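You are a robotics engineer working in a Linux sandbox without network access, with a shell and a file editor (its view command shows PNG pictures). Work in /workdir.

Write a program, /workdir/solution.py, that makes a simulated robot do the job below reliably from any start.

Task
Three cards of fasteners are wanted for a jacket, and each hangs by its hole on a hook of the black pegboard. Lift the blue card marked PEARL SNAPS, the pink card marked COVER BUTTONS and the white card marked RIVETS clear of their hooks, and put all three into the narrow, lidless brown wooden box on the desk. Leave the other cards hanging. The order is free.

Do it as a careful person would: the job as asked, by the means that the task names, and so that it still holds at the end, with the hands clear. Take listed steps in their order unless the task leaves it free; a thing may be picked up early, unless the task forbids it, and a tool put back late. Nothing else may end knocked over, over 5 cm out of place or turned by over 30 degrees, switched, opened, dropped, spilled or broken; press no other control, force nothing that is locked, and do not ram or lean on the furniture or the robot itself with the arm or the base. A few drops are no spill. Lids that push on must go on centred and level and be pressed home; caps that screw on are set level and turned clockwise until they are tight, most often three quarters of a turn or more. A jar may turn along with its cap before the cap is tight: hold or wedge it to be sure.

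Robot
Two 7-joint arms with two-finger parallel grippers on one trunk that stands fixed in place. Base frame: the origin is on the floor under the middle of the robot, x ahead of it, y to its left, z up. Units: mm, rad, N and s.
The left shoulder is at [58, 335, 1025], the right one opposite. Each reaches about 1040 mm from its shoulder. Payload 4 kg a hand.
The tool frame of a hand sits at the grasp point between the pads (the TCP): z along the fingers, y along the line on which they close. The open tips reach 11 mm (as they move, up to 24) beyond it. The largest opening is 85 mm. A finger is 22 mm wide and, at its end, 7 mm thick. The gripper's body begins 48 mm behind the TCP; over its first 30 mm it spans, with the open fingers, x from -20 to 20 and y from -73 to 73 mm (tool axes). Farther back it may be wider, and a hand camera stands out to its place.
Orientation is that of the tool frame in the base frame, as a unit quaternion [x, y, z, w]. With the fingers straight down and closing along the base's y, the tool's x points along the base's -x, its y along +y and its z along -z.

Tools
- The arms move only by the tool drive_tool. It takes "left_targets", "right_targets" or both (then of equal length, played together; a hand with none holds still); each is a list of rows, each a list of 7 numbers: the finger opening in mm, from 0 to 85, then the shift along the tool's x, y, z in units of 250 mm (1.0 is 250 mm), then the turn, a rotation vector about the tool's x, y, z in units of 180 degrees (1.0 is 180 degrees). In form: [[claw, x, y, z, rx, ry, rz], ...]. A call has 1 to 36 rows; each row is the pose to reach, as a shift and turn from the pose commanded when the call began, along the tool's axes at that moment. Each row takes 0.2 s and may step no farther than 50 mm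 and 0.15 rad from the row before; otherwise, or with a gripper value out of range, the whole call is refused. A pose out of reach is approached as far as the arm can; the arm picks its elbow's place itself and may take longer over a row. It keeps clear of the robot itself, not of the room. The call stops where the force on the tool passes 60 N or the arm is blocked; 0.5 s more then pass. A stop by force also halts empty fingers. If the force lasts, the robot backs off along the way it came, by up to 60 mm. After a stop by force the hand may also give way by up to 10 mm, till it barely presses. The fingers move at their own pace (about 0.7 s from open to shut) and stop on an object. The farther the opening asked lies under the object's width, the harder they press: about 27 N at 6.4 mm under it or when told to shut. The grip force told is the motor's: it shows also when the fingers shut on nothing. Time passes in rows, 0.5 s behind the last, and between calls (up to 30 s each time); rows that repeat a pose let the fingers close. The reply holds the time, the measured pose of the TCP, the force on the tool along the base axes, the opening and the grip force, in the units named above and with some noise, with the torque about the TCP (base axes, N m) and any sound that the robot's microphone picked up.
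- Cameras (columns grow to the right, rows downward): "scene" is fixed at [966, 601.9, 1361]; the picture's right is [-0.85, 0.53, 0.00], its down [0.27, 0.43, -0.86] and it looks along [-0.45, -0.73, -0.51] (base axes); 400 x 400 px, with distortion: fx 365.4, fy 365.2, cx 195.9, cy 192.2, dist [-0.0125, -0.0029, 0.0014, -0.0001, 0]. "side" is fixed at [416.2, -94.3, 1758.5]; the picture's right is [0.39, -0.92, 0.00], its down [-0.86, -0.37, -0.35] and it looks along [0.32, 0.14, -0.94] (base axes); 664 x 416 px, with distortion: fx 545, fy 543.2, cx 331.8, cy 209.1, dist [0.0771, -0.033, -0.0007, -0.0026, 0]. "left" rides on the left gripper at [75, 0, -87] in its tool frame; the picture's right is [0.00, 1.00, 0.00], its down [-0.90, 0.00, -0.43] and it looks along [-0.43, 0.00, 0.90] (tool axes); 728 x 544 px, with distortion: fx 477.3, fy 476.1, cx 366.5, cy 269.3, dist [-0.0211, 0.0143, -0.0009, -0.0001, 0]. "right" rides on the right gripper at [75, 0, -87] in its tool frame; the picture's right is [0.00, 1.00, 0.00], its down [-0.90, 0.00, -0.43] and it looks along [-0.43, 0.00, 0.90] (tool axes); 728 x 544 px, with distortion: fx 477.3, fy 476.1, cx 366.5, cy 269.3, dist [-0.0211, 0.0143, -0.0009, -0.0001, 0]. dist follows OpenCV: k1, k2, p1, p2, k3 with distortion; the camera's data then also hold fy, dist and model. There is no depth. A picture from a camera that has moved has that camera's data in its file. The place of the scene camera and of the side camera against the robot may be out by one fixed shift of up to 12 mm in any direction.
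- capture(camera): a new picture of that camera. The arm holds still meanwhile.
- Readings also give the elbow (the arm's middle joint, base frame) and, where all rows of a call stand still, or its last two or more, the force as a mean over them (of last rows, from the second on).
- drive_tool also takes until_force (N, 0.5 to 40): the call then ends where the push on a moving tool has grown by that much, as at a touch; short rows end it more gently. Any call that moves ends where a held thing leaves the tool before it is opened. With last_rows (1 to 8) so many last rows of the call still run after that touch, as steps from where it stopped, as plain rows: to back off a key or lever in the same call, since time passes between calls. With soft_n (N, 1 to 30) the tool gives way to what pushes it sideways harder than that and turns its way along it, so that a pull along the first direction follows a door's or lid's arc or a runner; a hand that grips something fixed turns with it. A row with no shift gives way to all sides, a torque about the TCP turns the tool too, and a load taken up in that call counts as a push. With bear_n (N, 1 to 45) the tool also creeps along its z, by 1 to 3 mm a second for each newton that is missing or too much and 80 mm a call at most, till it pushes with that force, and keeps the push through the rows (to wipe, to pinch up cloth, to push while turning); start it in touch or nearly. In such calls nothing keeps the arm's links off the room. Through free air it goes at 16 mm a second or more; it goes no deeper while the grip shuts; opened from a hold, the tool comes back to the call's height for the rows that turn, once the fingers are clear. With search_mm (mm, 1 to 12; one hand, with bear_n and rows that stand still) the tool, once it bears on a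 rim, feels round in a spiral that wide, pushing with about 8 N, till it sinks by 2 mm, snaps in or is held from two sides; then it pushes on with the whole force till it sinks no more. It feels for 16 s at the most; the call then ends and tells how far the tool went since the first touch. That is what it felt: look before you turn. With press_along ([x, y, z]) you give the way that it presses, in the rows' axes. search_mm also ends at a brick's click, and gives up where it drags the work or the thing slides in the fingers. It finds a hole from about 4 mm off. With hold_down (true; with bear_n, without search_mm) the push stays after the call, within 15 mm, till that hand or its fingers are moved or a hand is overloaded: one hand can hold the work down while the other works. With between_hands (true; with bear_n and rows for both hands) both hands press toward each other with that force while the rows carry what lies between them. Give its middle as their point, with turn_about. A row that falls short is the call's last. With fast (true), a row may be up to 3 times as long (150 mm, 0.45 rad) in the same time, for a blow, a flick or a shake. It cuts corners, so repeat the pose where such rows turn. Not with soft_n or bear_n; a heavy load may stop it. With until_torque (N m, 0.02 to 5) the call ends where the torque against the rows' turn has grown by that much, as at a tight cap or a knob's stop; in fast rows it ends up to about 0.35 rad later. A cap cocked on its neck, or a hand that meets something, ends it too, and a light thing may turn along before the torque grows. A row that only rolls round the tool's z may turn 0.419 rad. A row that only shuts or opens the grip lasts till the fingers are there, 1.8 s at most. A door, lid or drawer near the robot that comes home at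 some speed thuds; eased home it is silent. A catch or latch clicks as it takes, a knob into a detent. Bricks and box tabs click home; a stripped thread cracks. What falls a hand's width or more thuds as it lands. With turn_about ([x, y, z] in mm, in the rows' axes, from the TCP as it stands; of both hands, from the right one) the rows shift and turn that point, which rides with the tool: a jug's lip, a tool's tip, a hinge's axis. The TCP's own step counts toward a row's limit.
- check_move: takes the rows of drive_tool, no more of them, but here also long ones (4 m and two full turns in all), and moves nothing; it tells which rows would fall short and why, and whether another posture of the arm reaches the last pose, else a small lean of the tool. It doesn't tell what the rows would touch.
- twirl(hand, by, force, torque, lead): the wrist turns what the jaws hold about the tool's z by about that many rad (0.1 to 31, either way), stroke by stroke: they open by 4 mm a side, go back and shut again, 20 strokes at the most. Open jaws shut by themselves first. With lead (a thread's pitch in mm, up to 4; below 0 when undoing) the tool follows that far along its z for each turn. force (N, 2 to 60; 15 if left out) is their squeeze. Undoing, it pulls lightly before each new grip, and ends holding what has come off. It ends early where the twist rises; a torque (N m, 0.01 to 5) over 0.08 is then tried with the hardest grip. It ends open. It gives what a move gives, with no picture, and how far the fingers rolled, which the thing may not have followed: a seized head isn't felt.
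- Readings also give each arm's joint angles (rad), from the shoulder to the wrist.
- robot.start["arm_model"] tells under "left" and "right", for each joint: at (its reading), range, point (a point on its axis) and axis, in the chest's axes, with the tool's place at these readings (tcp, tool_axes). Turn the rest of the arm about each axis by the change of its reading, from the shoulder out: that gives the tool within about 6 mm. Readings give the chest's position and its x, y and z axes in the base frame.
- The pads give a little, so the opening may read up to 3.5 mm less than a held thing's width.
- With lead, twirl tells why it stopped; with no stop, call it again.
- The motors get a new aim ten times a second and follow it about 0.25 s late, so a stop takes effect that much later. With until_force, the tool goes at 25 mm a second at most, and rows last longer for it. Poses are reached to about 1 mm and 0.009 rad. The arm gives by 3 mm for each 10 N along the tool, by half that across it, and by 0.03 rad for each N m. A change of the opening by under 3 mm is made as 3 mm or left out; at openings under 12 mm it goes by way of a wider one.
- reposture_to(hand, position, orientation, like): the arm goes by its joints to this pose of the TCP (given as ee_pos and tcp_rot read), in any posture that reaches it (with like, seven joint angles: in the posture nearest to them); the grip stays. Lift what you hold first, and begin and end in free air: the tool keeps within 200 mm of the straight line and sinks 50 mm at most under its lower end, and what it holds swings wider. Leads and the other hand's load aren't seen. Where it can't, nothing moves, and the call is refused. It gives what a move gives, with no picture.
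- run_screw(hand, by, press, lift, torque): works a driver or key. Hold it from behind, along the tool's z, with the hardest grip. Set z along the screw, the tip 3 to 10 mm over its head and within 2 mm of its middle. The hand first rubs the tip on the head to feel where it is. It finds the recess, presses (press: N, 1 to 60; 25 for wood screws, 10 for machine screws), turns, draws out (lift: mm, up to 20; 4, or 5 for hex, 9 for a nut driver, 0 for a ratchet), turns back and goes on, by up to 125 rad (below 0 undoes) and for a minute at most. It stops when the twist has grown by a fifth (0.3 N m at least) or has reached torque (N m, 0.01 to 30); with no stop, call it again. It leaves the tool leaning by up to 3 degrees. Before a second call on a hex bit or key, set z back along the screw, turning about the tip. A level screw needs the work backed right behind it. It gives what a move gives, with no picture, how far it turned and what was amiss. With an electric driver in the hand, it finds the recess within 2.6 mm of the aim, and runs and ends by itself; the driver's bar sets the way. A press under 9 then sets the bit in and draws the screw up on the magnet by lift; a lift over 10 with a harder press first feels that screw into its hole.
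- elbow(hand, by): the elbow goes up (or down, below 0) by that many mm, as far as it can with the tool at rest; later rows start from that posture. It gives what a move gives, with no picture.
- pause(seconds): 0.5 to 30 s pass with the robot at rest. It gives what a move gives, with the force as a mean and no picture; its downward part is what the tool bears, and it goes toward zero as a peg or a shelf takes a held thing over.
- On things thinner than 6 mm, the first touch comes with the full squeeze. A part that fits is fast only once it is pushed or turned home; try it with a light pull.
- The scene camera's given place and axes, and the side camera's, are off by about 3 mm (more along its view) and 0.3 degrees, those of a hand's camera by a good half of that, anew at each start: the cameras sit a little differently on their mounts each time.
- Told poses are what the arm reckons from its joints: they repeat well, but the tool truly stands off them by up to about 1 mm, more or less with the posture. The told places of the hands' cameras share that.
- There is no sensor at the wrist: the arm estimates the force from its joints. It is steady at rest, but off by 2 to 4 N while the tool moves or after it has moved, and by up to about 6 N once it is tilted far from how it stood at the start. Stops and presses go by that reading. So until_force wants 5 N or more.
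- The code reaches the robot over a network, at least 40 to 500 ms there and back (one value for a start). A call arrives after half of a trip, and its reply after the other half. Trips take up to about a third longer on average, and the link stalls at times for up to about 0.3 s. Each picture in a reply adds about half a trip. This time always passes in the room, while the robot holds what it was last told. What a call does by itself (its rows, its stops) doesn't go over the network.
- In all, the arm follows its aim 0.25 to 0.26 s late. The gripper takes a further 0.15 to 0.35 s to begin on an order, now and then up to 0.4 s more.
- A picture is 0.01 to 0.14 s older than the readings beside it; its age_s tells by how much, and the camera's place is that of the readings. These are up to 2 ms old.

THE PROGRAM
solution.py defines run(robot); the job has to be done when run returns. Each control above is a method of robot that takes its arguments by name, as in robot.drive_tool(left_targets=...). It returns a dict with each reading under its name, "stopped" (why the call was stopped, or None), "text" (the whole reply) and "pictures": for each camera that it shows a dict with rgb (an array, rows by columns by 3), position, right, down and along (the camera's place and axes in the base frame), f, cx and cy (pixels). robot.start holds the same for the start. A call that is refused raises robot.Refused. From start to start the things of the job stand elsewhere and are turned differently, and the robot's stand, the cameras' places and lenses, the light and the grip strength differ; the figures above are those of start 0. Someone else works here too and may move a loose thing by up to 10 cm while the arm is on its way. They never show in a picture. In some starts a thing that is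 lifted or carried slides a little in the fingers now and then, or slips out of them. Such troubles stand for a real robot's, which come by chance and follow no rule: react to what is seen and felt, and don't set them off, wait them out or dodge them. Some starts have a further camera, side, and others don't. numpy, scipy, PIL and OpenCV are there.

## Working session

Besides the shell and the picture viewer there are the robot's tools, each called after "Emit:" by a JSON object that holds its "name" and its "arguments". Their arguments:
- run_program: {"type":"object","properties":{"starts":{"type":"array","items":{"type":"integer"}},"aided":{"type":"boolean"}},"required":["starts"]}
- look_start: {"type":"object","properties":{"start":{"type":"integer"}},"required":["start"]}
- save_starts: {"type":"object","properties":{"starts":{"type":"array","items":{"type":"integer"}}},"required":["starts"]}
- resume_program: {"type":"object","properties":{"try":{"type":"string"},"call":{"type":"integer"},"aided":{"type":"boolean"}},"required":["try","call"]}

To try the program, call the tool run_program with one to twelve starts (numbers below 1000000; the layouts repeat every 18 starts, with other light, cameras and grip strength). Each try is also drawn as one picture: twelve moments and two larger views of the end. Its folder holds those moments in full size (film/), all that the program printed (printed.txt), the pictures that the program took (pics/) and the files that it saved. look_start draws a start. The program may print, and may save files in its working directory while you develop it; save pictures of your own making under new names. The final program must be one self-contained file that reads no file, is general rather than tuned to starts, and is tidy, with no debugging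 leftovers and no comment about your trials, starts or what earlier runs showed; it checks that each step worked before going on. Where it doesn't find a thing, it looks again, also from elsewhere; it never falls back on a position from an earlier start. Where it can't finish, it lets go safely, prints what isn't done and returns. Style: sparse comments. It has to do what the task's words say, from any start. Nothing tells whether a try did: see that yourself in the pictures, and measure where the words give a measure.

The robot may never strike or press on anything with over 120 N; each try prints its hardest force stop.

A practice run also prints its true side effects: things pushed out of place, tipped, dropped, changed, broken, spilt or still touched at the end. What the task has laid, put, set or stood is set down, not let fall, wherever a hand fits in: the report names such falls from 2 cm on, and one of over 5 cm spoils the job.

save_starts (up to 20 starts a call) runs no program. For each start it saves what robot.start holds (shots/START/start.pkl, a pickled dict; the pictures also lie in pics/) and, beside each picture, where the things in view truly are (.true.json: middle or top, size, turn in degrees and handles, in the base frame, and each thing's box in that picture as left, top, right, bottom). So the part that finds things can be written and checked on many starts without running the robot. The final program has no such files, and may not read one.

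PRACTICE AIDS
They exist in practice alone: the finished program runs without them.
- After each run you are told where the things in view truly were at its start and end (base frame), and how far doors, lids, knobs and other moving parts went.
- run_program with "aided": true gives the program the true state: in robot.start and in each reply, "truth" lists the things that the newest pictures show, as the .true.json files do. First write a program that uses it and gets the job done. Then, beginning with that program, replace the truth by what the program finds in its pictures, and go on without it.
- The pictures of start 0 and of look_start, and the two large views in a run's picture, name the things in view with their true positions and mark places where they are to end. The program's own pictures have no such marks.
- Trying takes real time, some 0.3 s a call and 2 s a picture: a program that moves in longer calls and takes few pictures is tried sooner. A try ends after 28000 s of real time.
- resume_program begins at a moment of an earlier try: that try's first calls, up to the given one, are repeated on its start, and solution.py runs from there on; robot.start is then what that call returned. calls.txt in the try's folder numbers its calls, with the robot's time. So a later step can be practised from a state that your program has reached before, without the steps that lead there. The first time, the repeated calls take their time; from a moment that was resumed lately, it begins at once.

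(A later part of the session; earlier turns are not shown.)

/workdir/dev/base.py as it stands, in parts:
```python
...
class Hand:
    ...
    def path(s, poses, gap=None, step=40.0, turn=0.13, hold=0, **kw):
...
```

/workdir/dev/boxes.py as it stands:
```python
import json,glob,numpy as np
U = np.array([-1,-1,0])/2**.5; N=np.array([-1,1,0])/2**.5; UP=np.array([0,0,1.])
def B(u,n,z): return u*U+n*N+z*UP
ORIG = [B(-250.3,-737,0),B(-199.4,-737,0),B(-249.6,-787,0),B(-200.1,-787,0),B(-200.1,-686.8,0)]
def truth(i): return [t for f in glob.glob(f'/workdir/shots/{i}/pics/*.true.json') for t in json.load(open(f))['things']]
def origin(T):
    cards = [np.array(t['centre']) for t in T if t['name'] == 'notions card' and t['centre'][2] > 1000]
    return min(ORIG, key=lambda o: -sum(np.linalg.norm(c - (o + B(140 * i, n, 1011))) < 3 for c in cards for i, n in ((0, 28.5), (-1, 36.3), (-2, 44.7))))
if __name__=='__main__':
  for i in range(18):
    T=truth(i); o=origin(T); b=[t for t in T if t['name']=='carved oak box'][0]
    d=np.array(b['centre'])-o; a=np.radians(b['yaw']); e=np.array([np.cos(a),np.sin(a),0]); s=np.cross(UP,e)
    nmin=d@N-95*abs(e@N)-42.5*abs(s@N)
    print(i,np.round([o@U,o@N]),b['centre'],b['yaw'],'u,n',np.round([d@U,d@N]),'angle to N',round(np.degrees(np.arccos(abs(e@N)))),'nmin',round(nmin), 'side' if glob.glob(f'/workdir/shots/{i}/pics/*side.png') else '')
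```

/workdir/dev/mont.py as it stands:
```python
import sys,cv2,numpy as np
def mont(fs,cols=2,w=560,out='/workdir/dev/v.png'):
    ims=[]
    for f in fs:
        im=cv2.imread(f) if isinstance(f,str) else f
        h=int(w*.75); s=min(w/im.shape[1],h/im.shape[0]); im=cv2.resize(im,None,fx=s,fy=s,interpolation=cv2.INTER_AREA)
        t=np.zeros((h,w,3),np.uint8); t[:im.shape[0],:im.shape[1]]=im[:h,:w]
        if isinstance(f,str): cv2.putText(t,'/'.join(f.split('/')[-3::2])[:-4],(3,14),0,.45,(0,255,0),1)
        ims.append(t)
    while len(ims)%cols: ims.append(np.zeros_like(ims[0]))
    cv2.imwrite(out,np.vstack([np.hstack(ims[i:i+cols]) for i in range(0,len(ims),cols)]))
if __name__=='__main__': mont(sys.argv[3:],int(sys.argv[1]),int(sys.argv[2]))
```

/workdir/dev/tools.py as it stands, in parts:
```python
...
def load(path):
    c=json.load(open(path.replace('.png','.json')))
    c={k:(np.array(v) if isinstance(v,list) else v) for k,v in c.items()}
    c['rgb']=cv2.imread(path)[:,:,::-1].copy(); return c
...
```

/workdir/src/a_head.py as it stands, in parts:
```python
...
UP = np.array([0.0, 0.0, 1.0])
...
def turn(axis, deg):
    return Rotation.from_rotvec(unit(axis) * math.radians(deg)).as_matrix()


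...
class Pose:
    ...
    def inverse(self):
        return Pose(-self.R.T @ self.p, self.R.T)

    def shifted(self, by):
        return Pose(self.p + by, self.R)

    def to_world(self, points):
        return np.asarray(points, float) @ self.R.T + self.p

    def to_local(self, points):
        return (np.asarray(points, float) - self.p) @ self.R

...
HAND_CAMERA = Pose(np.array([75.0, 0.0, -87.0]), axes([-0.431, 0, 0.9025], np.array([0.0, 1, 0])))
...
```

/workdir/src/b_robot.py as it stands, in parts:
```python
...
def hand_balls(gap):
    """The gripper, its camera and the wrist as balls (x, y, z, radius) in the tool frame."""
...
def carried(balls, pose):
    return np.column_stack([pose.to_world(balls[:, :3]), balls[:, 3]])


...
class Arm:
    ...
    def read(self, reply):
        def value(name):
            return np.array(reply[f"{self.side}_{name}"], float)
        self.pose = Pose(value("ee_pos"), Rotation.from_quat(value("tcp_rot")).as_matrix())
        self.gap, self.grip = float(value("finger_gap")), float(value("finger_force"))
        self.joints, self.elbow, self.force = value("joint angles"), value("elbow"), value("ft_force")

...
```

Emit:
{"name": "run_program", "arguments": {"starts": [0,1,2,7,9,10,13,17], "aided": true}}

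```text
start 0: the program ran to its end; ended at 21 s after 12 calls; force stops 0; side effects: none; picture: runs/009_start0/film.png
truly, at the start (base frame, mm): notions card middle [678.0, -324.0, 1011.0], turned -135.0 degrees; carved oak box middle [737.0, 78.0, 793.0], turned -41.0 degrees; notions card middle [771.0, -220.0, 1011.0], turned -135.0 degrees; notions card middle [864.0, -115.0, 1012.0], turned -135.0 degrees; sewing box lid middle [516.0, 290.0, 872.0], turned to -0.0 degrees (shut 0.0, open 100.0); sewing machine handwheel middle [629.0, 318.0, 950.0], turned to 0.0 degrees (shut 0.0, open 360.0); sunflower sewing box middle [516.0, 290.0, 810.0], turned 135.0 degrees; sewing machine stitch dial middle [621.0, 433.0, 860.0], turned to 0.0 degrees (shut 0.0, open 120.0); notions card middle [567.0, -412.0, 1012.0], turned -135.0 degrees; paint bottle middle [676.0, -308.0, 1179.0], turned -118.0 degrees; paint bottle middle [616.0, -368.0, 1187.0], turned -125.0 degrees; paint bottle middle [584.0, -400.0, 1195.0], turned -131.0 degrees; paint bottle middle [708.0, -276.0, 1186.0], turned -131.0 degrees; paint bottle middle [552.0, -432.0, 1189.0], turned -124.0 degrees; paint bottle middle [740.0, -245.0, 1186.0], turned -143.0 degrees; sewing machine power switch middle [606.0, 433.0, 790.0], slid to 0.0 (shut 0.0, open 20.0)
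truly, at the end (base frame, mm): notions card middle [678.0, -324.0, 1011.0], turned -135.0 degrees; carved oak box middle [737.0, 78.0, 793.0], turned -41.0 degrees; notions card middle [771.0, -220.0, 1011.0], turned -135.0 degrees; notions card middle [864.0, -115.0, 1012.0], turned -135.0 degrees; paint bottle middle [803.0, -181.0, 1183.0], turned -122.0 degrees; paint bottle middle [835.0, -149.0, 1183.0], turned -154.0 degrees; paint bottle middle [771.0, -213.0, 1183.0], turned -139.0 degrees; paint bottle middle [740.0, -245.0, 1186.0], turned -143.0 degrees; paint bottle middle [708.0, -276.0, 1186.0], turned -131.0 degrees; paint bottle middle [676.0, -308.0, 1179.0], turned -118.0 degrees; notions card middle [975.0, -27.0, 1011.0], turned -135.0 degrees; sewing machine handwheel middle [629.0, 318.0, 950.0], turned to 0.0 degrees (shut 0.0, open 360.0); paint bottle middle [616.0, -368.0, 1187.0], turned -125.0 degrees; notions card middle [969.0, -22.0, 851.0], turned -135.0 degrees; sewing box lid middle [516.0, 290.0, 872.0], turned to -0.0 degrees (shut 0.0, open 100.0); notions card middle [567.0, -412.0, 1012.0], turned -135.0 degrees
truly, parts that move: sewing box lid turns from 0 (shut) to 100 (open) degrees: -0 at the start, -0 to -0 on the way, -0 at the end; sewing machine handwheel turns from 0 (shut) to 360 (open) degrees: 0 at the start, 0 to 0 on the way, 0 at the end; sewing machine stitch dial turns from 0 (shut) to 120 (open) degrees: 0 at the start, 0 to 0 on the way, 0 at the end; sewing machine power switch slides from 0 (shut) to 20 (open) mm: 0 at the start, 0 to 0 on the way, 0 at the end

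start 1: the program ran to its end; ended at 25 s after 14 calls; force stops 0; side effects: none; picture: runs/009_start1/film.png
truly, at the start (base frame, mm): notions card middle [642.0, -360.0, 1011.0], turned -135.0 degrees; carved oak box middle [733.0, -74.0, 793.0], turned -75.0 degrees; notions card middle [736.0, -255.0, 1011.0], turned -135.0 degrees; notions card middle [829.0, -150.0, 1012.0], turned -135.0 degrees; notions card middle [345.0, -657.0, 1011.0], turned -135.0 degrees; notions card middle [439.0, -552.0, 1011.0], turned -135.0 degrees; paint bottle middle [517.0, -467.0, 1189.0], turned -124.0 degrees; sewing machine handwheel middle [594.0, 282.0, 950.0], turned to 0.0 degrees (shut 0.0, open 360.0); notions card middle [340.0, -651.0, 851.0], turned -135.0 degrees; sewing box lid middle [481.0, 255.0, 872.0], turned to -0.0 degrees (shut 0.0, open 100.0); notions card middle [532.0, -447.0, 1012.0], turned -135.0 degrees; paint bottle middle [549.0, -436.0, 1195.0], turned -131.0 degrees; notions card middle [433.0, -546.0, 852.0], turned -135.0 degrees; paint bottle middle [581.0, -404.0, 1187.0], turned -125.0 degrees; sunflower sewing box middle [481.0, 255.0, 810.0], turned 135.0 degrees; notions card middle [543.0, -459.0, 851.0], turned -135.0 degrees
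truly, at the end (base frame, mm): notions card middle [642.0, -360.0, 1011.0], turned -135.0 degrees; carved oak box middle [733.0, -74.0, 793.0], turned -75.0 degrees; notions card middle [736.0, -255.0, 1011.0], turned -135.0 degrees; notions card middle [829.0, -150.0, 1012.0], turned -135.0 degrees; paint bottle middle [768.0, -216.0, 1183.0], turned -122.0 degrees; paint bottle middle [800.0, -185.0, 1183.0], turned -154.0 degrees; paint bottle middle [736.0, -248.0, 1183.0], turned -139.0 degrees; paint bottle middle [704.0, -280.0, 1186.0], turned -143.0 degrees; paint bottle middle [672.0, -312.0, 1186.0], turned -131.0 degrees; paint bottle middle [641.0, -344.0, 1179.0], turned -118.0 degrees; sewing machine handwheel middle [594.0, 282.0, 950.0], turned to 0.0 degrees (shut 0.0, open 360.0); notions card middle [939.0, -63.0, 1011.0], turned -135.0 degrees; paint bottle middle [581.0, -404.0, 1187.0], turned -125.0 degrees; notions card middle [934.0, -57.0, 851.0], turned -135.0 degrees; sewing box lid middle [481.0, 255.0, 872.0], turned to -0.0 degrees (shut 0.0, open 100.0); notions card middle [532.0, -447.0, 1012.0], turned -135.0 degrees
truly, parts that move: sewing machine handwheel turns from 0 (shut) to 360 (open) degrees: 0 at the start, 0 to 0 on the way, 0 at the end; sewing box lid turns from 0 (shut) to 100 (open) degrees: -0 at the start, -0 to -0 on the way, -0 at the end; sewing machine stitch dial turns from 0 (shut) to 120 (open) degrees: 0 at the start, 0 to 0 on the way, 0 at the end

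start 2: the program ran to its end; ended at 27 s after 14 calls; force stops 0; side effects: none; picture: runs/009_start2/film.png
truly, at the start (base frame, mm): notions card middle [713.0, -360.0, 1011.0], turned -135.0 degrees; carved oak box middle [826.0, -74.0, 793.0], turned 49.0 degrees; notions card middle [806.0, -255.0, 1011.0], turned -135.0 degrees; notions card middle [900.0, -150.0, 1012.0], turned -135.0 degrees; notions card middle [416.0, -657.0, 1011.0], turned -135.0 degrees; sewing box lid middle [552.0, 255.0, 872.0], turned to -0.0 degrees (shut 0.0, open 100.0); sewing machine handwheel middle [664.0, 282.0, 950.0], turned to 0.0 degrees (shut 0.0, open 360.0); notions card middle [510.0, -552.0, 1011.0], turned -135.0 degrees; sunflower sewing box middle [552.0, 255.0, 810.0], turned 135.0 degrees; notions card middle [411.0, -651.0, 851.0], turned -135.0 degrees; sewing machine stitch dial middle [656.0, 398.0, 860.0], turned to 0.0 degrees (shut 0.0, open 120.0); notions card middle [504.0, -546.0, 852.0], turned -135.0 degrees; paint bottle middle [588.0, -467.0, 1189.0], turned -124.0 degrees; sewing machine power switch middle [641.0, 398.0, 790.0], slid to 0.0 (shut 0.0, open 20.0); notions card middle [603.0, -447.0, 1012.0], turned -135.0 degrees; paint bottle middle [619.0, -436.0, 1195.0], turned -131.0 degrees
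truly, at the end (base frame, mm): notions card middle [713.0, -360.0, 1011.0], turned -135.0 degrees; carved oak box middle [826.0, -74.0, 793.0], turned 49.0 degrees; notions card middle [806.0, -255.0, 1011.0], turned -135.0 degrees; notions card middle [900.0, -150.0, 1012.0], turned -135.0 degrees; paint bottle middle [839.0, -216.0, 1183.0], turned -122.0 degrees; paint bottle middle [870.0, -185.0, 1183.0], turned -154.0 degrees; paint bottle middle [807.0, -248.0, 1183.0], turned -139.0 degrees; paint bottle middle [775.0, -280.0, 1186.0], turned -143.0 degrees; paint bottle middle [743.0, -312.0, 1186.0], turned -131.0 degrees; paint bottle middle [711.0, -344.0, 1179.0], turned -118.0 degrees; notions card middle [1010.0, -63.0, 1011.0], turned -135.0 degrees; sewing machine handwheel middle [664.0, 282.0, 950.0], turned to 0.0 degrees (shut 0.0, open 360.0); paint bottle middle [651.0, -404.0, 1187.0], turned -125.0 degrees; notions card middle [1004.0, -57.0, 851.0], turned -135.0 degrees; sewing box lid middle [552.0, 255.0, 872.0], turned to -0.0 degrees (shut 0.0, open 100.0); notions card middle [603.0, -447.0, 1012.0], turned -135.0 degrees
truly, parts that move: sewing box lid turns from 0 (shut) to 100 (open) degrees: -0 at the start, -0 to -0 on the way, -0 at the end; sewing machine handwheel turns from 0 (shut) to 360 (open) degrees: 0 at the start, 0 to 0 on the way, 0 at the end; sewing machine stitch dial turns from 0 (shut) to 120 (open) degrees: 0 at the start, 0 to 0 on the way, 0 at the end; sewing machine power switch slides from 0 (shut) to 20 (open) mm: 0 at the start, 0 to 0 on the way, 0 at the end

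start 7: the program ran to its end; ended at 29 s after 14 calls; force stops 0; side effects: none; picture: runs/009_start7/film.png
truly, at the start (base frame, mm): notions card middle [607.0, -324.0, 1011.0], turned -135.0 degrees; carved oak box middle [729.0, -39.0, 793.0], turned 83.0 degrees; notions card middle [700.0, -220.0, 1011.0], turned -135.0 degrees; notions card middle [794.0, -115.0, 1012.0], turned -135.0 degrees; notions card middle [310.0, -621.0, 1011.0], turned -135.0 degrees; notions card middle [403.0, -517.0, 1011.0], turned -135.0 degrees; paint bottle middle [482.0, -432.0, 1189.0], turned -124.0 degrees; sewing machine handwheel middle [558.0, 318.0, 950.0], turned to 0.0 degrees (shut 0.0, open 360.0); sewing box lid middle [445.0, 290.0, 872.0], turned to -0.0 degrees (shut 0.0, open 100.0); paint bottle middle [513.0, -400.0, 1195.0], turned -131.0 degrees; notions card middle [497.0, -412.0, 1012.0], turned -135.0 degrees; notions card middle [304.0, -616.0, 851.0], turned -135.0 degrees; paint bottle middle [545.0, -368.0, 1187.0], turned -125.0 degrees; notions card middle [398.0, -511.0, 852.0], turned -135.0 degrees; sunflower sewing box middle [445.0, 290.0, 810.0], turned 135.0 degrees; sewing machine stitch dial middle [550.0, 433.0, 860.0], turned to 0.0 degrees (shut 0.0, open 120.0)
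truly, at the end (base frame, mm): notions card middle [607.0, -324.0, 1011.0], turned -135.0 degrees; carved oak box middle [729.0, -39.0, 793.0], turned 83.0 degrees; notions card middle [700.0, -220.0, 1011.0], turned -135.0 degrees; notions card middle [794.0, -115.0, 1012.0], turned -135.0 degrees; paint bottle middle [733.0, -181.0, 1183.0], turned -122.0 degrees; paint bottle middle [764.0, -149.0, 1183.0], turned -154.0 degrees; paint bottle middle [701.0, -213.0, 1183.0], turned -139.0 degrees; paint bottle middle [669.0, -245.0, 1186.0], turned -143.0 degrees; paint bottle middle [637.0, -276.0, 1186.0], turned -131.0 degrees; paint bottle middle [605.0, -308.0, 1179.0], turned -118.0 degrees; sewing machine handwheel middle [558.0, 318.0, 950.0], turned to 0.0 degrees (shut 0.0, open 360.0); notions card middle [904.0, -27.0, 1011.0], turned -135.0 degrees; paint bottle middle [545.0, -368.0, 1187.0], turned -125.0 degrees; notions card middle [898.0, -22.0, 851.0], turned -135.0 degrees; sewing box lid middle [445.0, 290.0, 872.0], turned to -0.0 degrees (shut 0.0, open 100.0); notions card middle [497.0, -412.0, 1012.0], turned -135.0 degrees
truly, parts that move: sewing machine handwheel turns from 0 (shut) to 360 (open) degrees: 0 at the start, 0 to 0 on the way, 0 at the end; sewing box lid turns from 0 (shut) to 100 (open) degrees: -0 at the start, -0 to -0 on the way, -0 at the end; sewing machine stitch dial turns from 0 (shut) to 120 (open) degrees: 0 at the start, 0 to 0 on the way, 0 at the end

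start 9: the program ran to its end; ended at 32 s after 14 calls; force stops 0; side effects: none; picture: runs/009_start9/film.png
truly, at the start (base frame, mm): notions card middle [678.0, -395.0, 1011.0], turned -135.0 degrees; carved oak box middle [689.0, -23.0, 793.0], turned 162.0 degrees; notions card middle [771.0, -290.0, 1011.0], turned -135.0 degrees; notions card middle [864.0, -185.0, 1012.0], turned -135.0 degrees; notions card middle [381.0, -692.0, 1011.0], turned -135.0 degrees; notions card middle [474.0, -587.0, 1011.0], turned -135.0 degrees; sewing box lid middle [516.0, 219.0, 872.0], turned to -0.0 degrees (shut 0.0, open 100.0); sewing machine handwheel middle [629.0, 247.0, 950.0], turned to 0.0 degrees (shut 0.0, open 360.0); paint bottle middle [552.0, -503.0, 1189.0], turned -124.0 degrees; notions card middle [567.0, -482.0, 1012.0], turned -135.0 degrees; notions card middle [375.0, -686.0, 851.0], turned -135.0 degrees; paint bottle middle [584.0, -471.0, 1195.0], turned -131.0 degrees; sunflower sewing box middle [516.0, 219.0, 810.0], turned 135.0 degrees; notions card middle [468.0, -581.0, 852.0], turned -135.0 degrees; paint bottle middle [616.0, -439.0, 1187.0], turned -125.0 degrees; sewing machine stitch dial middle [621.0, 362.0, 860.0], turned to 0.0 degrees (shut 0.0, open 120.0)
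truly, at the end (base frame, mm): notions card middle [678.0, -395.0, 1011.0], turned -135.0 degrees; carved oak box middle [689.0, -23.0, 793.0], turned 162.0 degrees; notions card middle [771.0, -290.0, 1011.0], turned -135.0 degrees; notions card middle [864.0, -185.0, 1012.0], turned -135.0 degrees; paint bottle middle [803.0, -252.0, 1183.0], turned -122.0 degrees; paint bottle middle [835.0, -220.0, 1183.0], turned -154.0 degrees; paint bottle middle [771.0, -284.0, 1183.0], turned -139.0 degrees; paint bottle middle [740.0, -315.0, 1186.0], turned -143.0 degrees; paint bottle middle [708.0, -347.0, 1186.0], turned -131.0 degrees; paint bottle middle [676.0, -379.0, 1179.0], turned -118.0 degrees; notions card middle [975.0, -98.0, 1011.0], turned -135.0 degrees; sewing machine handwheel middle [629.0, 247.0, 950.0], turned to 0.0 degrees (shut 0.0, open 360.0); paint bottle middle [616.0, -439.0, 1187.0], turned -125.0 degrees; notions card middle [969.0, -92.0, 851.0], turned -135.0 degrees; sewing box lid middle [516.0, 219.0, 872.0], turned to -0.0 degrees (shut 0.0, open 100.0); sewing machine stitch dial middle [621.0, 362.0, 860.0], turned to 0.0 degrees (shut 0.0, open 120.0)
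truly, parts that move: sewing box lid turns from 0 (shut) to 100 (open) degrees: -0 at the start, -0 to -0 on the way, -0 at the end; sewing machine handwheel turns from 0 (shut) to 360 (open) degrees: 0 at the start, 0 to 0 on the way, 0 at the end; sewing machine stitch dial turns from 0 (shut) to 120 (open) degrees: 0 at the start, 0 to 0 on the way, 0 at the end

start 10: the program ran to its end; ended at 30 s after 14 calls; force stops 0; side effects: none; picture: runs/009_start10/film.png
truly, at the start (base frame, mm): notions card middle [642.0, -360.0, 1011.0], turned -135.0 degrees; carved oak box middle [788.0, -125.0, 793.0], turned 45.0 degrees; notions card middle [736.0, -255.0, 1011.0], turned -135.0 degrees; notions card middle [829.0, -150.0, 1012.0], turned -135.0 degrees; notions card middle [345.0, -657.0, 1011.0], turned -135.0 degrees; notions card middle [439.0, -552.0, 1011.0], turned -135.0 degrees; sewing box lid middle [481.0, 255.0, 872.0], turned to -0.0 degrees (shut 0.0, open 100.0); sewing machine handwheel middle [594.0, 282.0, 950.0], turned to 0.0 degrees (shut 0.0, open 360.0); notions card middle [340.0, -651.0, 851.0], turned -135.0 degrees; sunflower sewing box middle [481.0, 255.0, 810.0], turned 135.0 degrees; notions card middle [433.0, -546.0, 852.0], turned -135.0 degrees; paint bottle middle [517.0, -467.0, 1189.0], turned -124.0 degrees; notions card middle [532.0, -447.0, 1012.0], turned -135.0 degrees; paint bottle middle [549.0, -436.0, 1195.0], turned -131.0 degrees; sewing machine stitch dial middle [585.0, 398.0, 860.0], turned to 0.0 degrees (shut 0.0, open 120.0); notions card middle [543.0, -459.0, 851.0], turned -135.0 degrees
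truly, at the end (base frame, mm): notions card middle [642.0, -360.0, 1011.0], turned -135.0 degrees; carved oak box middle [788.0, -125.0, 793.0], turned 45.0 degrees; notions card middle [736.0, -255.0, 1011.0], turned -135.0 degrees; notions card middle [829.0, -150.0, 1012.0], turned -135.0 degrees; paint bottle middle [768.0, -216.0, 1183.0], turned -122.0 degrees; paint bottle middle [800.0, -185.0, 1183.0], turned -154.0 degrees; paint bottle middle [736.0, -248.0, 1183.0], turned -139.0 degrees; paint bottle middle [704.0, -280.0, 1186.0], turned -143.0 degrees; paint bottle middle [672.0, -312.0, 1186.0], turned -131.0 degrees; paint bottle middle [641.0, -344.0, 1179.0], turned -118.0 degrees; sewing machine handwheel middle [594.0, 282.0, 950.0], turned to 0.0 degrees (shut 0.0, open 360.0); notions card middle [939.0, -63.0, 1011.0], turned -135.0 degrees; paint bottle middle [581.0, -404.0, 1187.0], turned -125.0 degrees; notions card middle [934.0, -57.0, 851.0], turned -135.0 degrees; sewing box lid middle [481.0, 255.0, 872.0], turned to -0.0 degrees (shut 0.0, open 100.0); notions card middle [532.0, -447.0, 1012.0], turned -135.0 degrees
truly, parts that move: sewing box lid turns from 0 (shut) to 100 (open) degrees: -0 at the start, -0 to -0 on the way, -0 at the end; sewing machine handwheel turns from 0 (shut) to 360 (open) degrees: 0 at the start, 0 to 0 on the way, 0 at the end; sewing machine stitch dial turns from 0 (shut) to 120 (open) degrees: 0 at the start, 0 to 0 on the way, 0 at the end

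start 13: the program ran to its end; ended at 28 s after 14 calls; force stops 0; side effects: none; picture: runs/009_start13/film.png
truly, at the start (base frame, mm): notions card middle [713.0, -360.0, 1011.0], turned -135.0 degrees; carved oak box middle [754.0, 39.0, 793.0], turned 102.0 degrees; notions card middle [806.0, -255.0, 1011.0], turned -135.0 degrees; notions card middle [900.0, -150.0, 1012.0], turned -135.0 degrees; notions card middle [416.0, -657.0, 1011.0], turned -135.0 degrees; notions card middle [510.0, -552.0, 1011.0], turned -135.0 degrees; sewing box lid middle [552.0, 255.0, 872.0], turned to -0.0 degrees (shut 0.0, open 100.0); paint bottle middle [588.0, -467.0, 1189.0], turned -124.0 degrees; sewing machine handwheel middle [664.0, 282.0, 950.0], turned to 0.0 degrees (shut 0.0, open 360.0); notions card middle [411.0, -651.0, 851.0], turned -135.0 degrees; notions card middle [603.0, -447.0, 1012.0], turned -135.0 degrees; paint bottle middle [619.0, -436.0, 1195.0], turned -131.0 degrees; notions card middle [504.0, -546.0, 852.0], turned -135.0 degrees; sunflower sewing box middle [552.0, 255.0, 810.0], turned 135.0 degrees; paint bottle middle [651.0, -404.0, 1187.0], turned -125.0 degrees; sewing machine stitch dial middle [656.0, 398.0, 860.0], turned to 0.0 degrees (shut 0.0, open 120.0)
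truly, at the end (base frame, mm): notions card middle [713.0, -360.0, 1011.0], turned -135.0 degrees; carved oak box middle [754.0, 39.0, 793.0], turned 102.0 degrees; notions card middle [806.0, -255.0, 1011.0], turned -135.0 degrees; notions card middle [900.0, -150.0, 1012.0], turned -135.0 degrees; paint bottle middle [839.0, -216.0, 1183.0], turned -122.0 degrees; paint bottle middle [870.0, -185.0, 1183.0], turned -154.0 degrees; paint bottle middle [807.0, -248.0, 1183.0], turned -139.0 degrees; paint bottle middle [775.0, -280.0, 1186.0], turned -143.0 degrees; paint bottle middle [743.0, -312.0, 1186.0], turned -131.0 degrees; paint bottle middle [711.0, -344.0, 1179.0], turned -118.0 degrees; notions card middle [1010.0, -63.0, 1011.0], turned -135.0 degrees; sewing machine handwheel middle [664.0, 282.0, 950.0], turned to 0.0 degrees (shut 0.0, open 360.0); paint bottle middle [651.0, -404.0, 1187.0], turned -125.0 degrees; notions card middle [1004.0, -57.0, 851.0], turned -135.0 degrees; sewing box lid middle [552.0, 255.0, 872.0], turned to -0.0 degrees (shut 0.0, open 100.0); notions card middle [603.0, -447.0, 1012.0], turned -135.0 degrees
truly, parts that move: sewing box lid turns from 0 (shut) to 100 (open) degrees: -0 at the start, -0 to -0 on the way, -0 at the end; sewing machine handwheel turns from 0 (shut) to 360 (open) degrees: 0 at the start, 0 to 0 on the way, 0 at the end; sewing machine stitch dial turns from 0 (shut) to 120 (open) degrees: 0 at the start, 0 to 0 on the way, 0 at the end

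start 17: the program ran to its end; ended at 25 s after 14 calls; force stops 0; side effects: none; picture: runs/009_start17/film.png
truly, at the start (base frame, mm): notions card middle [607.0, -324.0, 1011.0], turned -135.0 degrees; carved oak box middle [723.0, -35.0, 793.0], turned 112.0 degrees; notions card middle [700.0, -220.0, 1011.0], turned -135.0 degrees; notions card middle [794.0, -115.0, 1012.0], turned -135.0 degrees; notions card middle [310.0, -621.0, 1011.0], turned -135.0 degrees; notions card middle [403.0, -517.0, 1011.0], turned -135.0 degrees; paint bottle middle [482.0, -432.0, 1189.0], turned -124.0 degrees; sewing machine handwheel middle [558.0, 318.0, 950.0], turned to 0.0 degrees (shut 0.0, open 360.0); sewing box lid middle [445.0, 290.0, 872.0], turned to -0.0 degrees (shut 0.0, open 100.0); paint bottle middle [513.0, -400.0, 1195.0], turned -131.0 degrees; notions card middle [497.0, -412.0, 1012.0], turned -135.0 degrees; notions card middle [304.0, -616.0, 851.0], turned -135.0 degrees; sunflower sewing box middle [445.0, 290.0, 810.0], turned 135.0 degrees; paint bottle middle [545.0, -368.0, 1187.0], turned -125.0 degrees; notions card middle [398.0, -511.0, 852.0], turned -135.0 degrees; sewing machine stitch dial middle [550.0, 433.0, 860.0], turned to 0.0 degrees (shut 0.0, open 120.0)
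truly, at the end (base frame, mm): notions card middle [607.0, -324.0, 1011.0], turned -135.0 degrees; carved oak box middle [723.0, -35.0, 793.0], turned 112.0 degrees; notions card middle [700.0, -220.0, 1011.0], turned -135.0 degrees; notions card middle [794.0, -115.0, 1012.0], turned -135.0 degrees; paint bottle middle [733.0, -181.0, 1183.0], turned -122.0 degrees; paint bottle middle [764.0, -149.0, 1183.0], turned -154.0 degrees; paint bottle middle [701.0, -213.0, 1183.0], turned -139.0 degrees; paint bottle middle [669.0, -245.0, 1186.0], turned -143.0 degrees; paint bottle middle [637.0, -276.0, 1186.0], turned -131.0 degrees; paint bottle middle [605.0, -308.0, 1179.0], turned -118.0 degrees; notions card middle [904.0, -27.0, 1011.0], turned -135.0 degrees; paint bottle middle [545.0, -368.0, 1187.0], turned -125.0 degrees; notions card middle [898.0, -22.0, 851.0], turned -135.0 degrees; sewing box lid middle [445.0, 290.0, 872.0], turned to -0.0 degrees (shut 0.0, open 100.0); notions card middle [497.0, -412.0, 1012.0], turned -135.0 degrees; sewing machine stitch dial middle [550.0, 433.0, 860.0], turned to 0.0 degrees (shut 0.0, open 120.0)
truly, parts that move: sewing machine handwheel turns from 0 (shut) to 360 (open) degrees: 0 at the start, 0 to 0 on the way, 0 at the end; sewing box lid turns from 0 (shut) to 100 (open) degrees: -0 at the start, -0 to -0 on the way, -0 at the end; sewing machine stitch dial turns from 0 (shut) to 120 (open) degrees: 0 at the start, 0 to 0 on the way, 0 at the end
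```

```bash
ls /workdir/runs
```

```text
002_start1
003_start0
004_start0
005_start0
006_start5
007_start5
008_start5
009_start0
009_start1
009_start10
009_start13
009_start17
009_start2
009_start7
009_start9
```

```bash
cd /workdir/runs && ls 009_start1/pics | grep png | tr '\n' ' '; python3 - <<'E'
import sys,glob; sys.path.insert(0,'/workdir/dev')
from mont import mont
fs=[]
for s in (0,2,7,10):
    fs+=[f for f in sorted(glob.glob(f'009_start{s}/pics/*.png')) if '000_' not in f][:4]
mont(fs,4,440)
E
```

```text
000_left.png 000_right.png 000_scene.png 000_side.png 002_left.png 008_right.png 010_right.png 013_right.png 015_right.png 017_right.png 
```

View /workdir/dev/v.png

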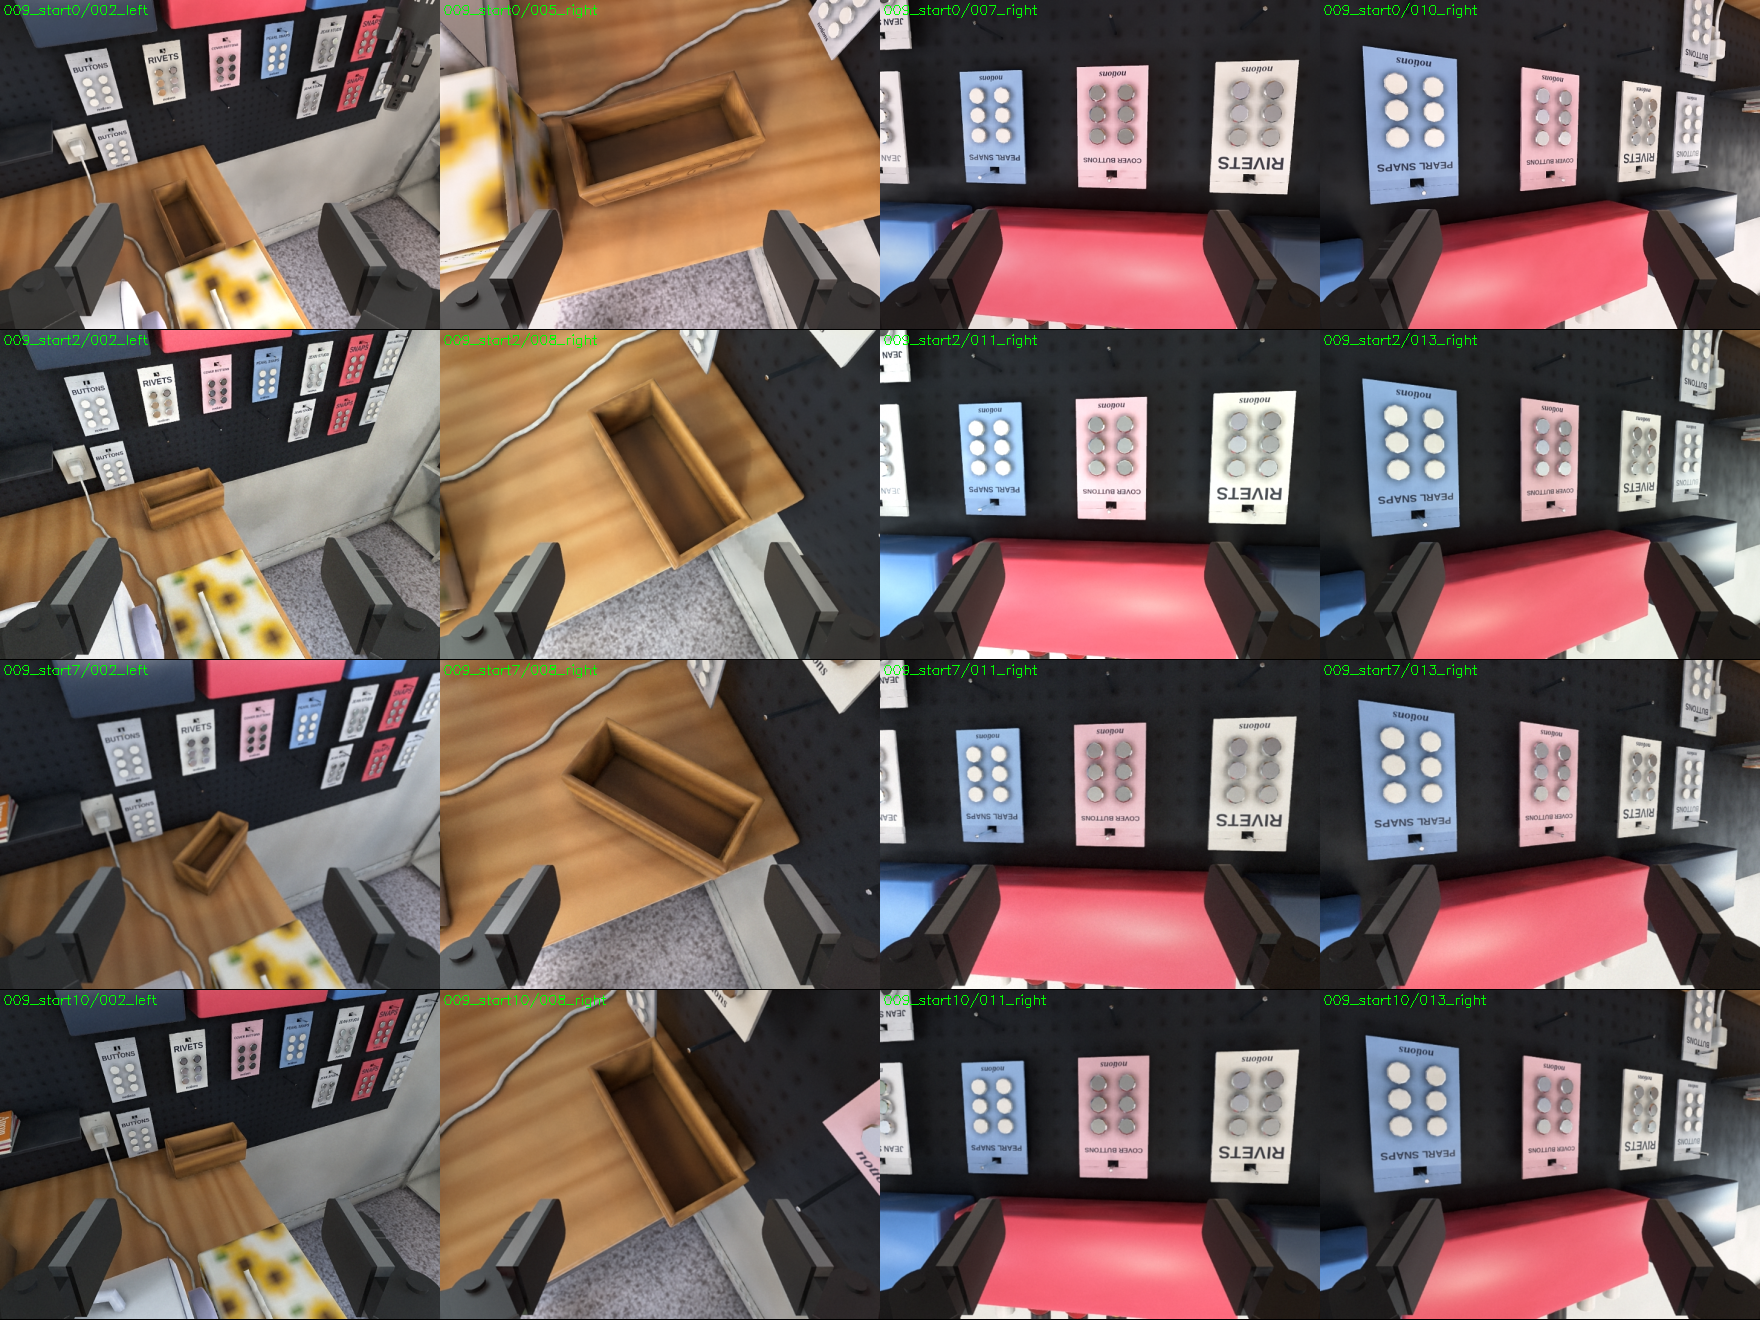

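```bash
cd /workdir && cat > src/c_see.py <<'E'
# ---------------------------------------------------------------- pictures

class View:
    """A picture with its camera. What the robot's own hands hide counts as unseen."""

    def __init__(self, picture, hiding=()):
        self.rgb = np.asarray(picture["rgb"], np.uint8)
        self.eye = Pose(np.array(picture["position"], float),
                        np.column_stack([picture["right"], picture["down"], picture["along"]]).astype(float))
        self.focal = np.array([picture["f"], picture.get("fy", picture["f"])], float)
        self.centre = np.array([picture["cx"], picture["cy"]], float)
        self.dist = np.array(picture.get("dist", np.zeros(5)), float)
        self.log = cv2.GaussianBlur(np.log(self.rgb.astype(np.float32) + 12), (0, 0), 0.7)
        self.free = np.ones(self.rgb.shape[:2], np.uint8)
        for balls in hiding:
            depth = self.eye.to_local(balls[:, :3])[:, 2]
            near = depth > balls[:, 3] + 15
            for (x, y), r in zip(self.project(balls[near, :3]), (balls[near, 3] + 2) * self.focal[0] / depth[near]):
                cv2.circle(self.free, (int(x), int(y)), int(r) + 2, 0, -1)

    def project(self, points):
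        local = self.eye.to_local(points)
        flat = np.clip(local[..., :2] / np.maximum(local[..., 2:], 1), -1.6, 1.6)
        x, y = flat[..., 0], flat[..., 1]
        k1, k2, p1, p2, k3 = self.dist
        r = np.minimum(x * x + y * y, 1.2)
        grow = 1 + r * (k1 + r * (k2 + r * k3))
        bent = [x * grow + 2 * p1 * x * y + p2 * (r + 2 * x * x), y * grow + p1 * (r + 2 * y * y) + 2 * p2 * x * y]
        return np.stack(bent, axis=-1) * self.focal + self.centre

    def sample(self, pixels, image=None):
        """The picture's values at these pixels, NaN where nothing is seen."""
        grid = pixels.reshape(-1, pixels.shape[-2], 2).astype(np.float32)
        values = cv2.remap(self.log if image is None else image.astype(np.float32), grid, None, cv2.INTER_LINEAR)
        values[cv2.remap(self.free * np.float32(1), grid, None, cv2.INTER_LINEAR) < 0.99] = np.nan
        return values.reshape(*pixels.shape[:-1], -1)

    def flatten(self, plane, half, step, image=None):
        """What lies in the x-y plane of a pose; columns run along its x and rows along its y."""
        x, y = np.meshgrid(*(np.arange(-round(h / step), round(h / step) + 1) * step for h in half))
        return self.sample(self.project(plane.to_world(np.dstack([x, y, 0 * x]))), image)


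E
cat > dev/data.py <<'E'
import sys,glob,json,pickle,re,time,numpy as np,cv2
sys.path.insert(0,'/workdir/dev')
from tools import load
from boxes import truth,origin,B,U,N
from mont import mont
np.set_printoptions(precision=1,suppress=True,linewidth=200)
def trace(*a): print(*a)
for f in ['a_head','b_robot','c_see']+[g.split('/')[-1][:-3] for g in sorted(glob.glob('/workdir/src/[de]_*.py'))]:
    exec(compile(open(f'/workdir/src/{f}.py').read(),f,'exec'))
def view(path,gap=85,extra=()):
    c=load(path); hid=list(extra)
    if path.endswith(('left.png','right.png')):
        eye=Pose(c['position'],np.column_stack([c['right'],c['down'],c['along']]))
        hid.append(carried(hand_balls(gap),eye@HAND_CAMERA.inverse()))
    return View(c,hid)
def pics(run): return [f for f in sorted(glob.glob(f'/workdir/runs/{run}/pics/*.png')) if '/000_' not in f]
def truebox(s):
    b=[t for t in truth(s%18) if t['name']=='carved oak box'][0]; return Pose(np.array(b['centre'])+[0,0,.5],turn(UP,b['yaw']))
def trueboard(s): return Pose(origin(truth(s%18)),np.column_stack([U,UP,N]))
LOOK=(0,1,2,7,9,10,13,17)
def show(a): return np.nan_to_num(a)[:,:,::-1].clip(0,255).astype(np.uint8)
E
cat > dev/e3.py <<'E'
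exec(open('/workdir/dev/data.py').read())
rows=[]
for s in LOOK:
    b=truebox(s); rim=b.shifted(UP*33.5); p=pics(f'009_start{s}'); r=[]
    for f in [p[0],p[1],f'shots/{s}/pics/000_scene.png']:
        v=view(f); im=show(v.flatten(rim,(120,62),.5,v.rgb))
        for hx,hy in((95,42.5),(87,34.5)):
            for sx in(-1,1):
                for sy in (-1,1): cv2.circle(im,(int(240+2*hx*sx),int(124+2*hy*sy)),1,(0,255,0),-1)
        r.append(im)
    rows.append(np.hstack(r))
cv2.imwrite('dev/v.png',np.vstack(rows[:6]))
E
python3 dev/e3.py
```

```text
(no output)
```

View /workdir/dev/v.png

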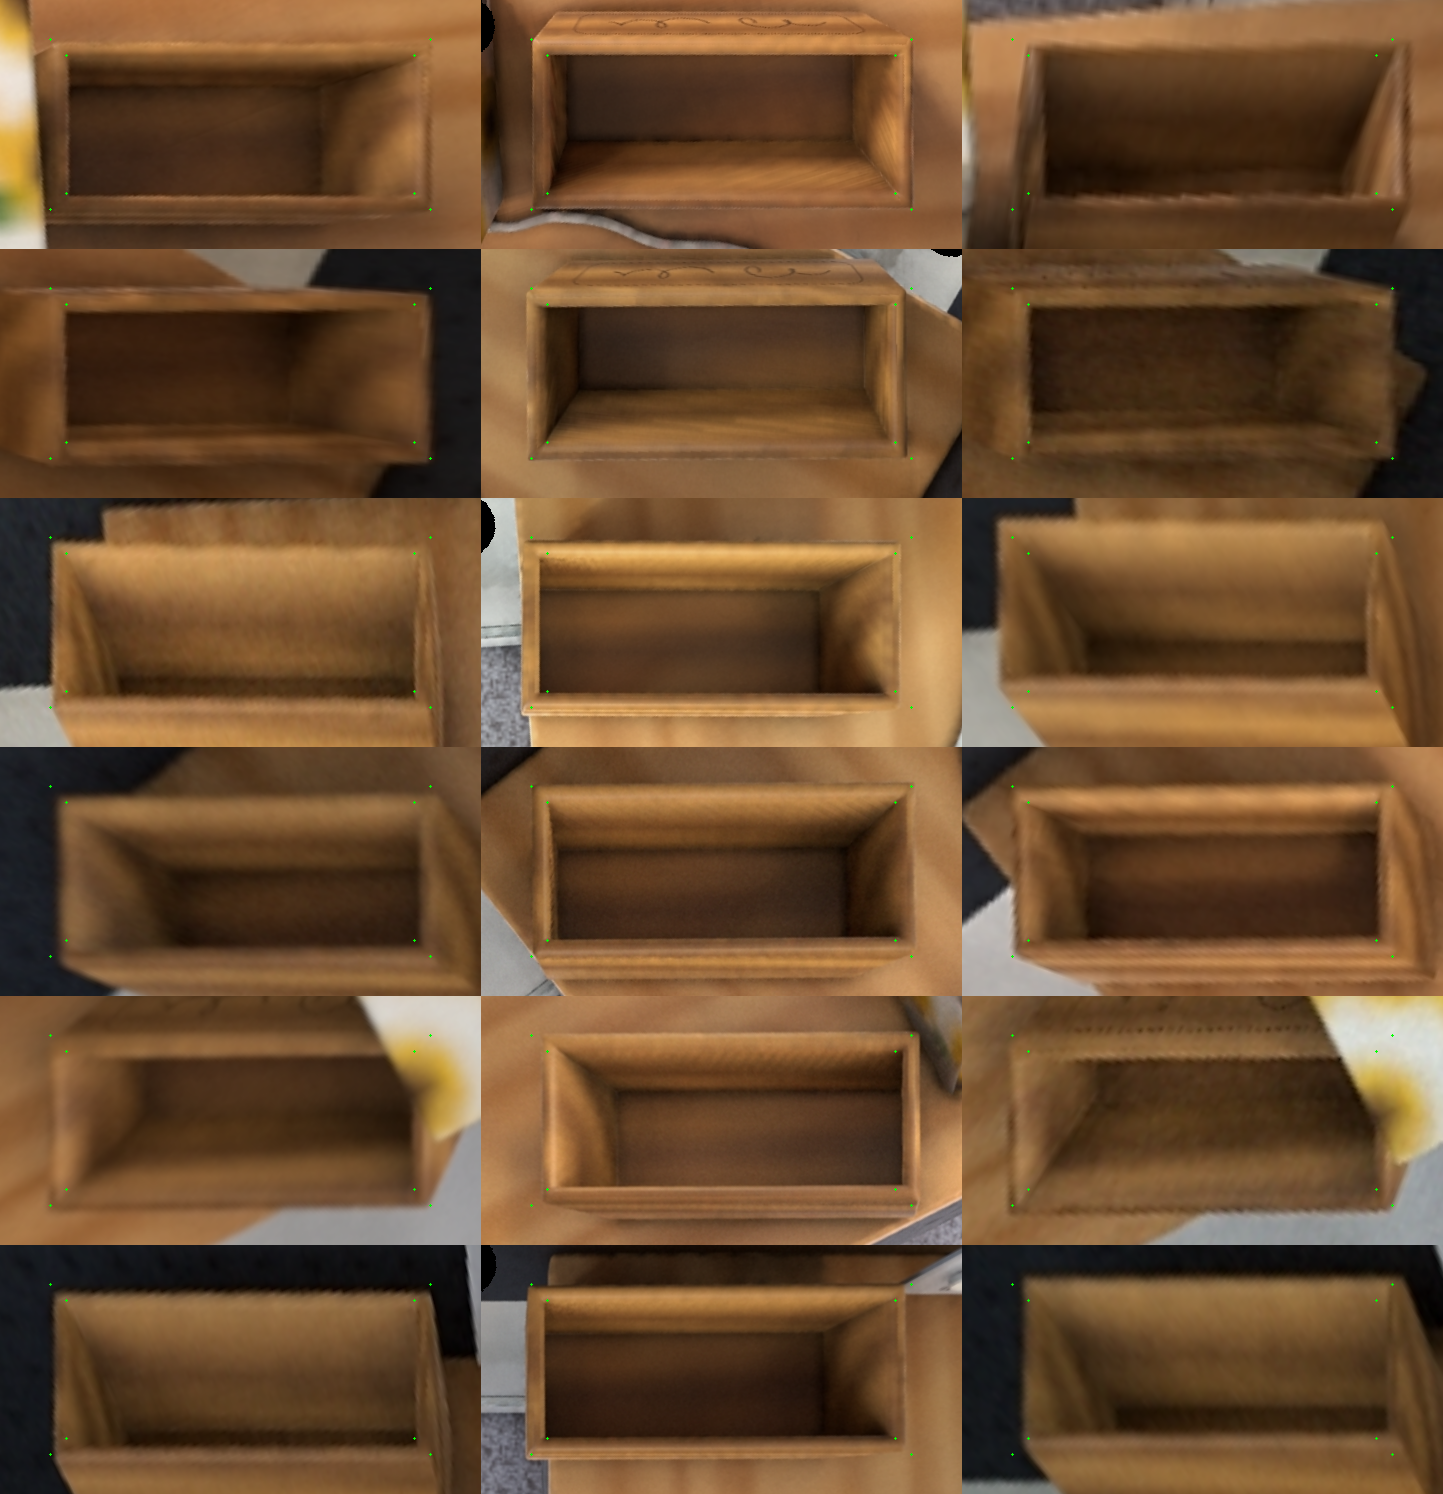

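```bash
cd /workdir && cat > dev/e4.py <<'E'
exec(open('/workdir/dev/data.py').read())
ims=[]
for s,k in ((0,1),(2,2),(9,1),(10,3),(13,1),(17,0)):
    f=pics(f'009_start{s}')[k]; v=view(f); tool=v.eye@HAND_CAMERA.inverse()
    im=(255*(v.rgb/255.)**.6).astype(np.uint8)[325:544,20:240,::-1]; im=cv2.resize(im,None,fx=3,fy=3,interpolation=cv2.INTER_CUBIC)
    for x in(-11,11):
        for y in(-42.5,-49.5):
            for z in(11,-26.5):
                p=(v.project(tool.to_world([x,y,z]))-[20,325]+.5)*3-.5; cv2.circle(im,tuple(p.round().astype(int)),2,(0,255,0),-1)
    ims.append(im)
cv2.imwrite('dev/v.png',np.vstack([np.hstack(ims[:3]),np.hstack(ims[3:])]))
E
python3 dev/e4.py; python3 -c "
import pickle,numpy as np
from scipy.spatial.transform import Rotation as R
for i in (0,2,9):
  s=pickle.load(open(f'shots/{i}/start.pkl','rb'))
  for h in ('left','right'):
    c=s['pictures'][h]; M=R.from_quat(s[h+'_tcp_rot']).as_matrix()
    print(np.round((np.array(c['position'])-s[h+'_ee_pos'])@M,1),np.round(np.array(c['along'])@M,4),np.round(np.array(c['right'])@M,4),c['f'],c['fy'],c['cx'],c['cy'],c['dist'])
"
```

```text
[ 74.9   1.4 -87.3] [-0.4291  0.001   0.9034] [ 0.002  1.    -0.   ] 477.3 476.1 366.5 269.3 [-0.0211  0.0143 -0.0009 -0.0001  0.    ]
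[ 74.1   0.2 -88.2] [-4.293e-01 -4.000e-04  9.032e-01] [0.0026 1.     0.0016] 477.3 476.1 366.5 269.3 [-0.0211  0.0143 -0.0009 -0.0001  0.    ]
[ 74.1  -1.5 -87. ] [-4.291e-01  6.000e-04  9.032e-01] [ 1.e-04  1.e+00 -7.e-04] 477.3 476.1 366.5 269.3 [-0.0211  0.0143 -0.0009 -0.0001  0.    ]
[ 75.4  -0.7 -88. ] [-0.4292  0.001   0.9032] [ 2.e-04  1.e+00 -1.e-03] 477.3 476.1 366.5 269.3 [-0.0211  0.0143 -0.0009 -0.0001  0.    ]
[ 76.6   0.5 -87.4] [-0.4299 -0.0017  0.9029] [-0.0013  1.      0.0013] 477.3 476.1 366.5 269.3 [-0.0211  0.0143 -0.0009 -0.0001  0.    ]
[ 74.8   1.  -88.2] [-0.4297 -0.0026  0.903 ] [-0.0012  1.      0.0024] 477.3 476.1 366.5 269.3 [-0.0211  0.0143 -0.0009 -0.0001  0.    ]
```

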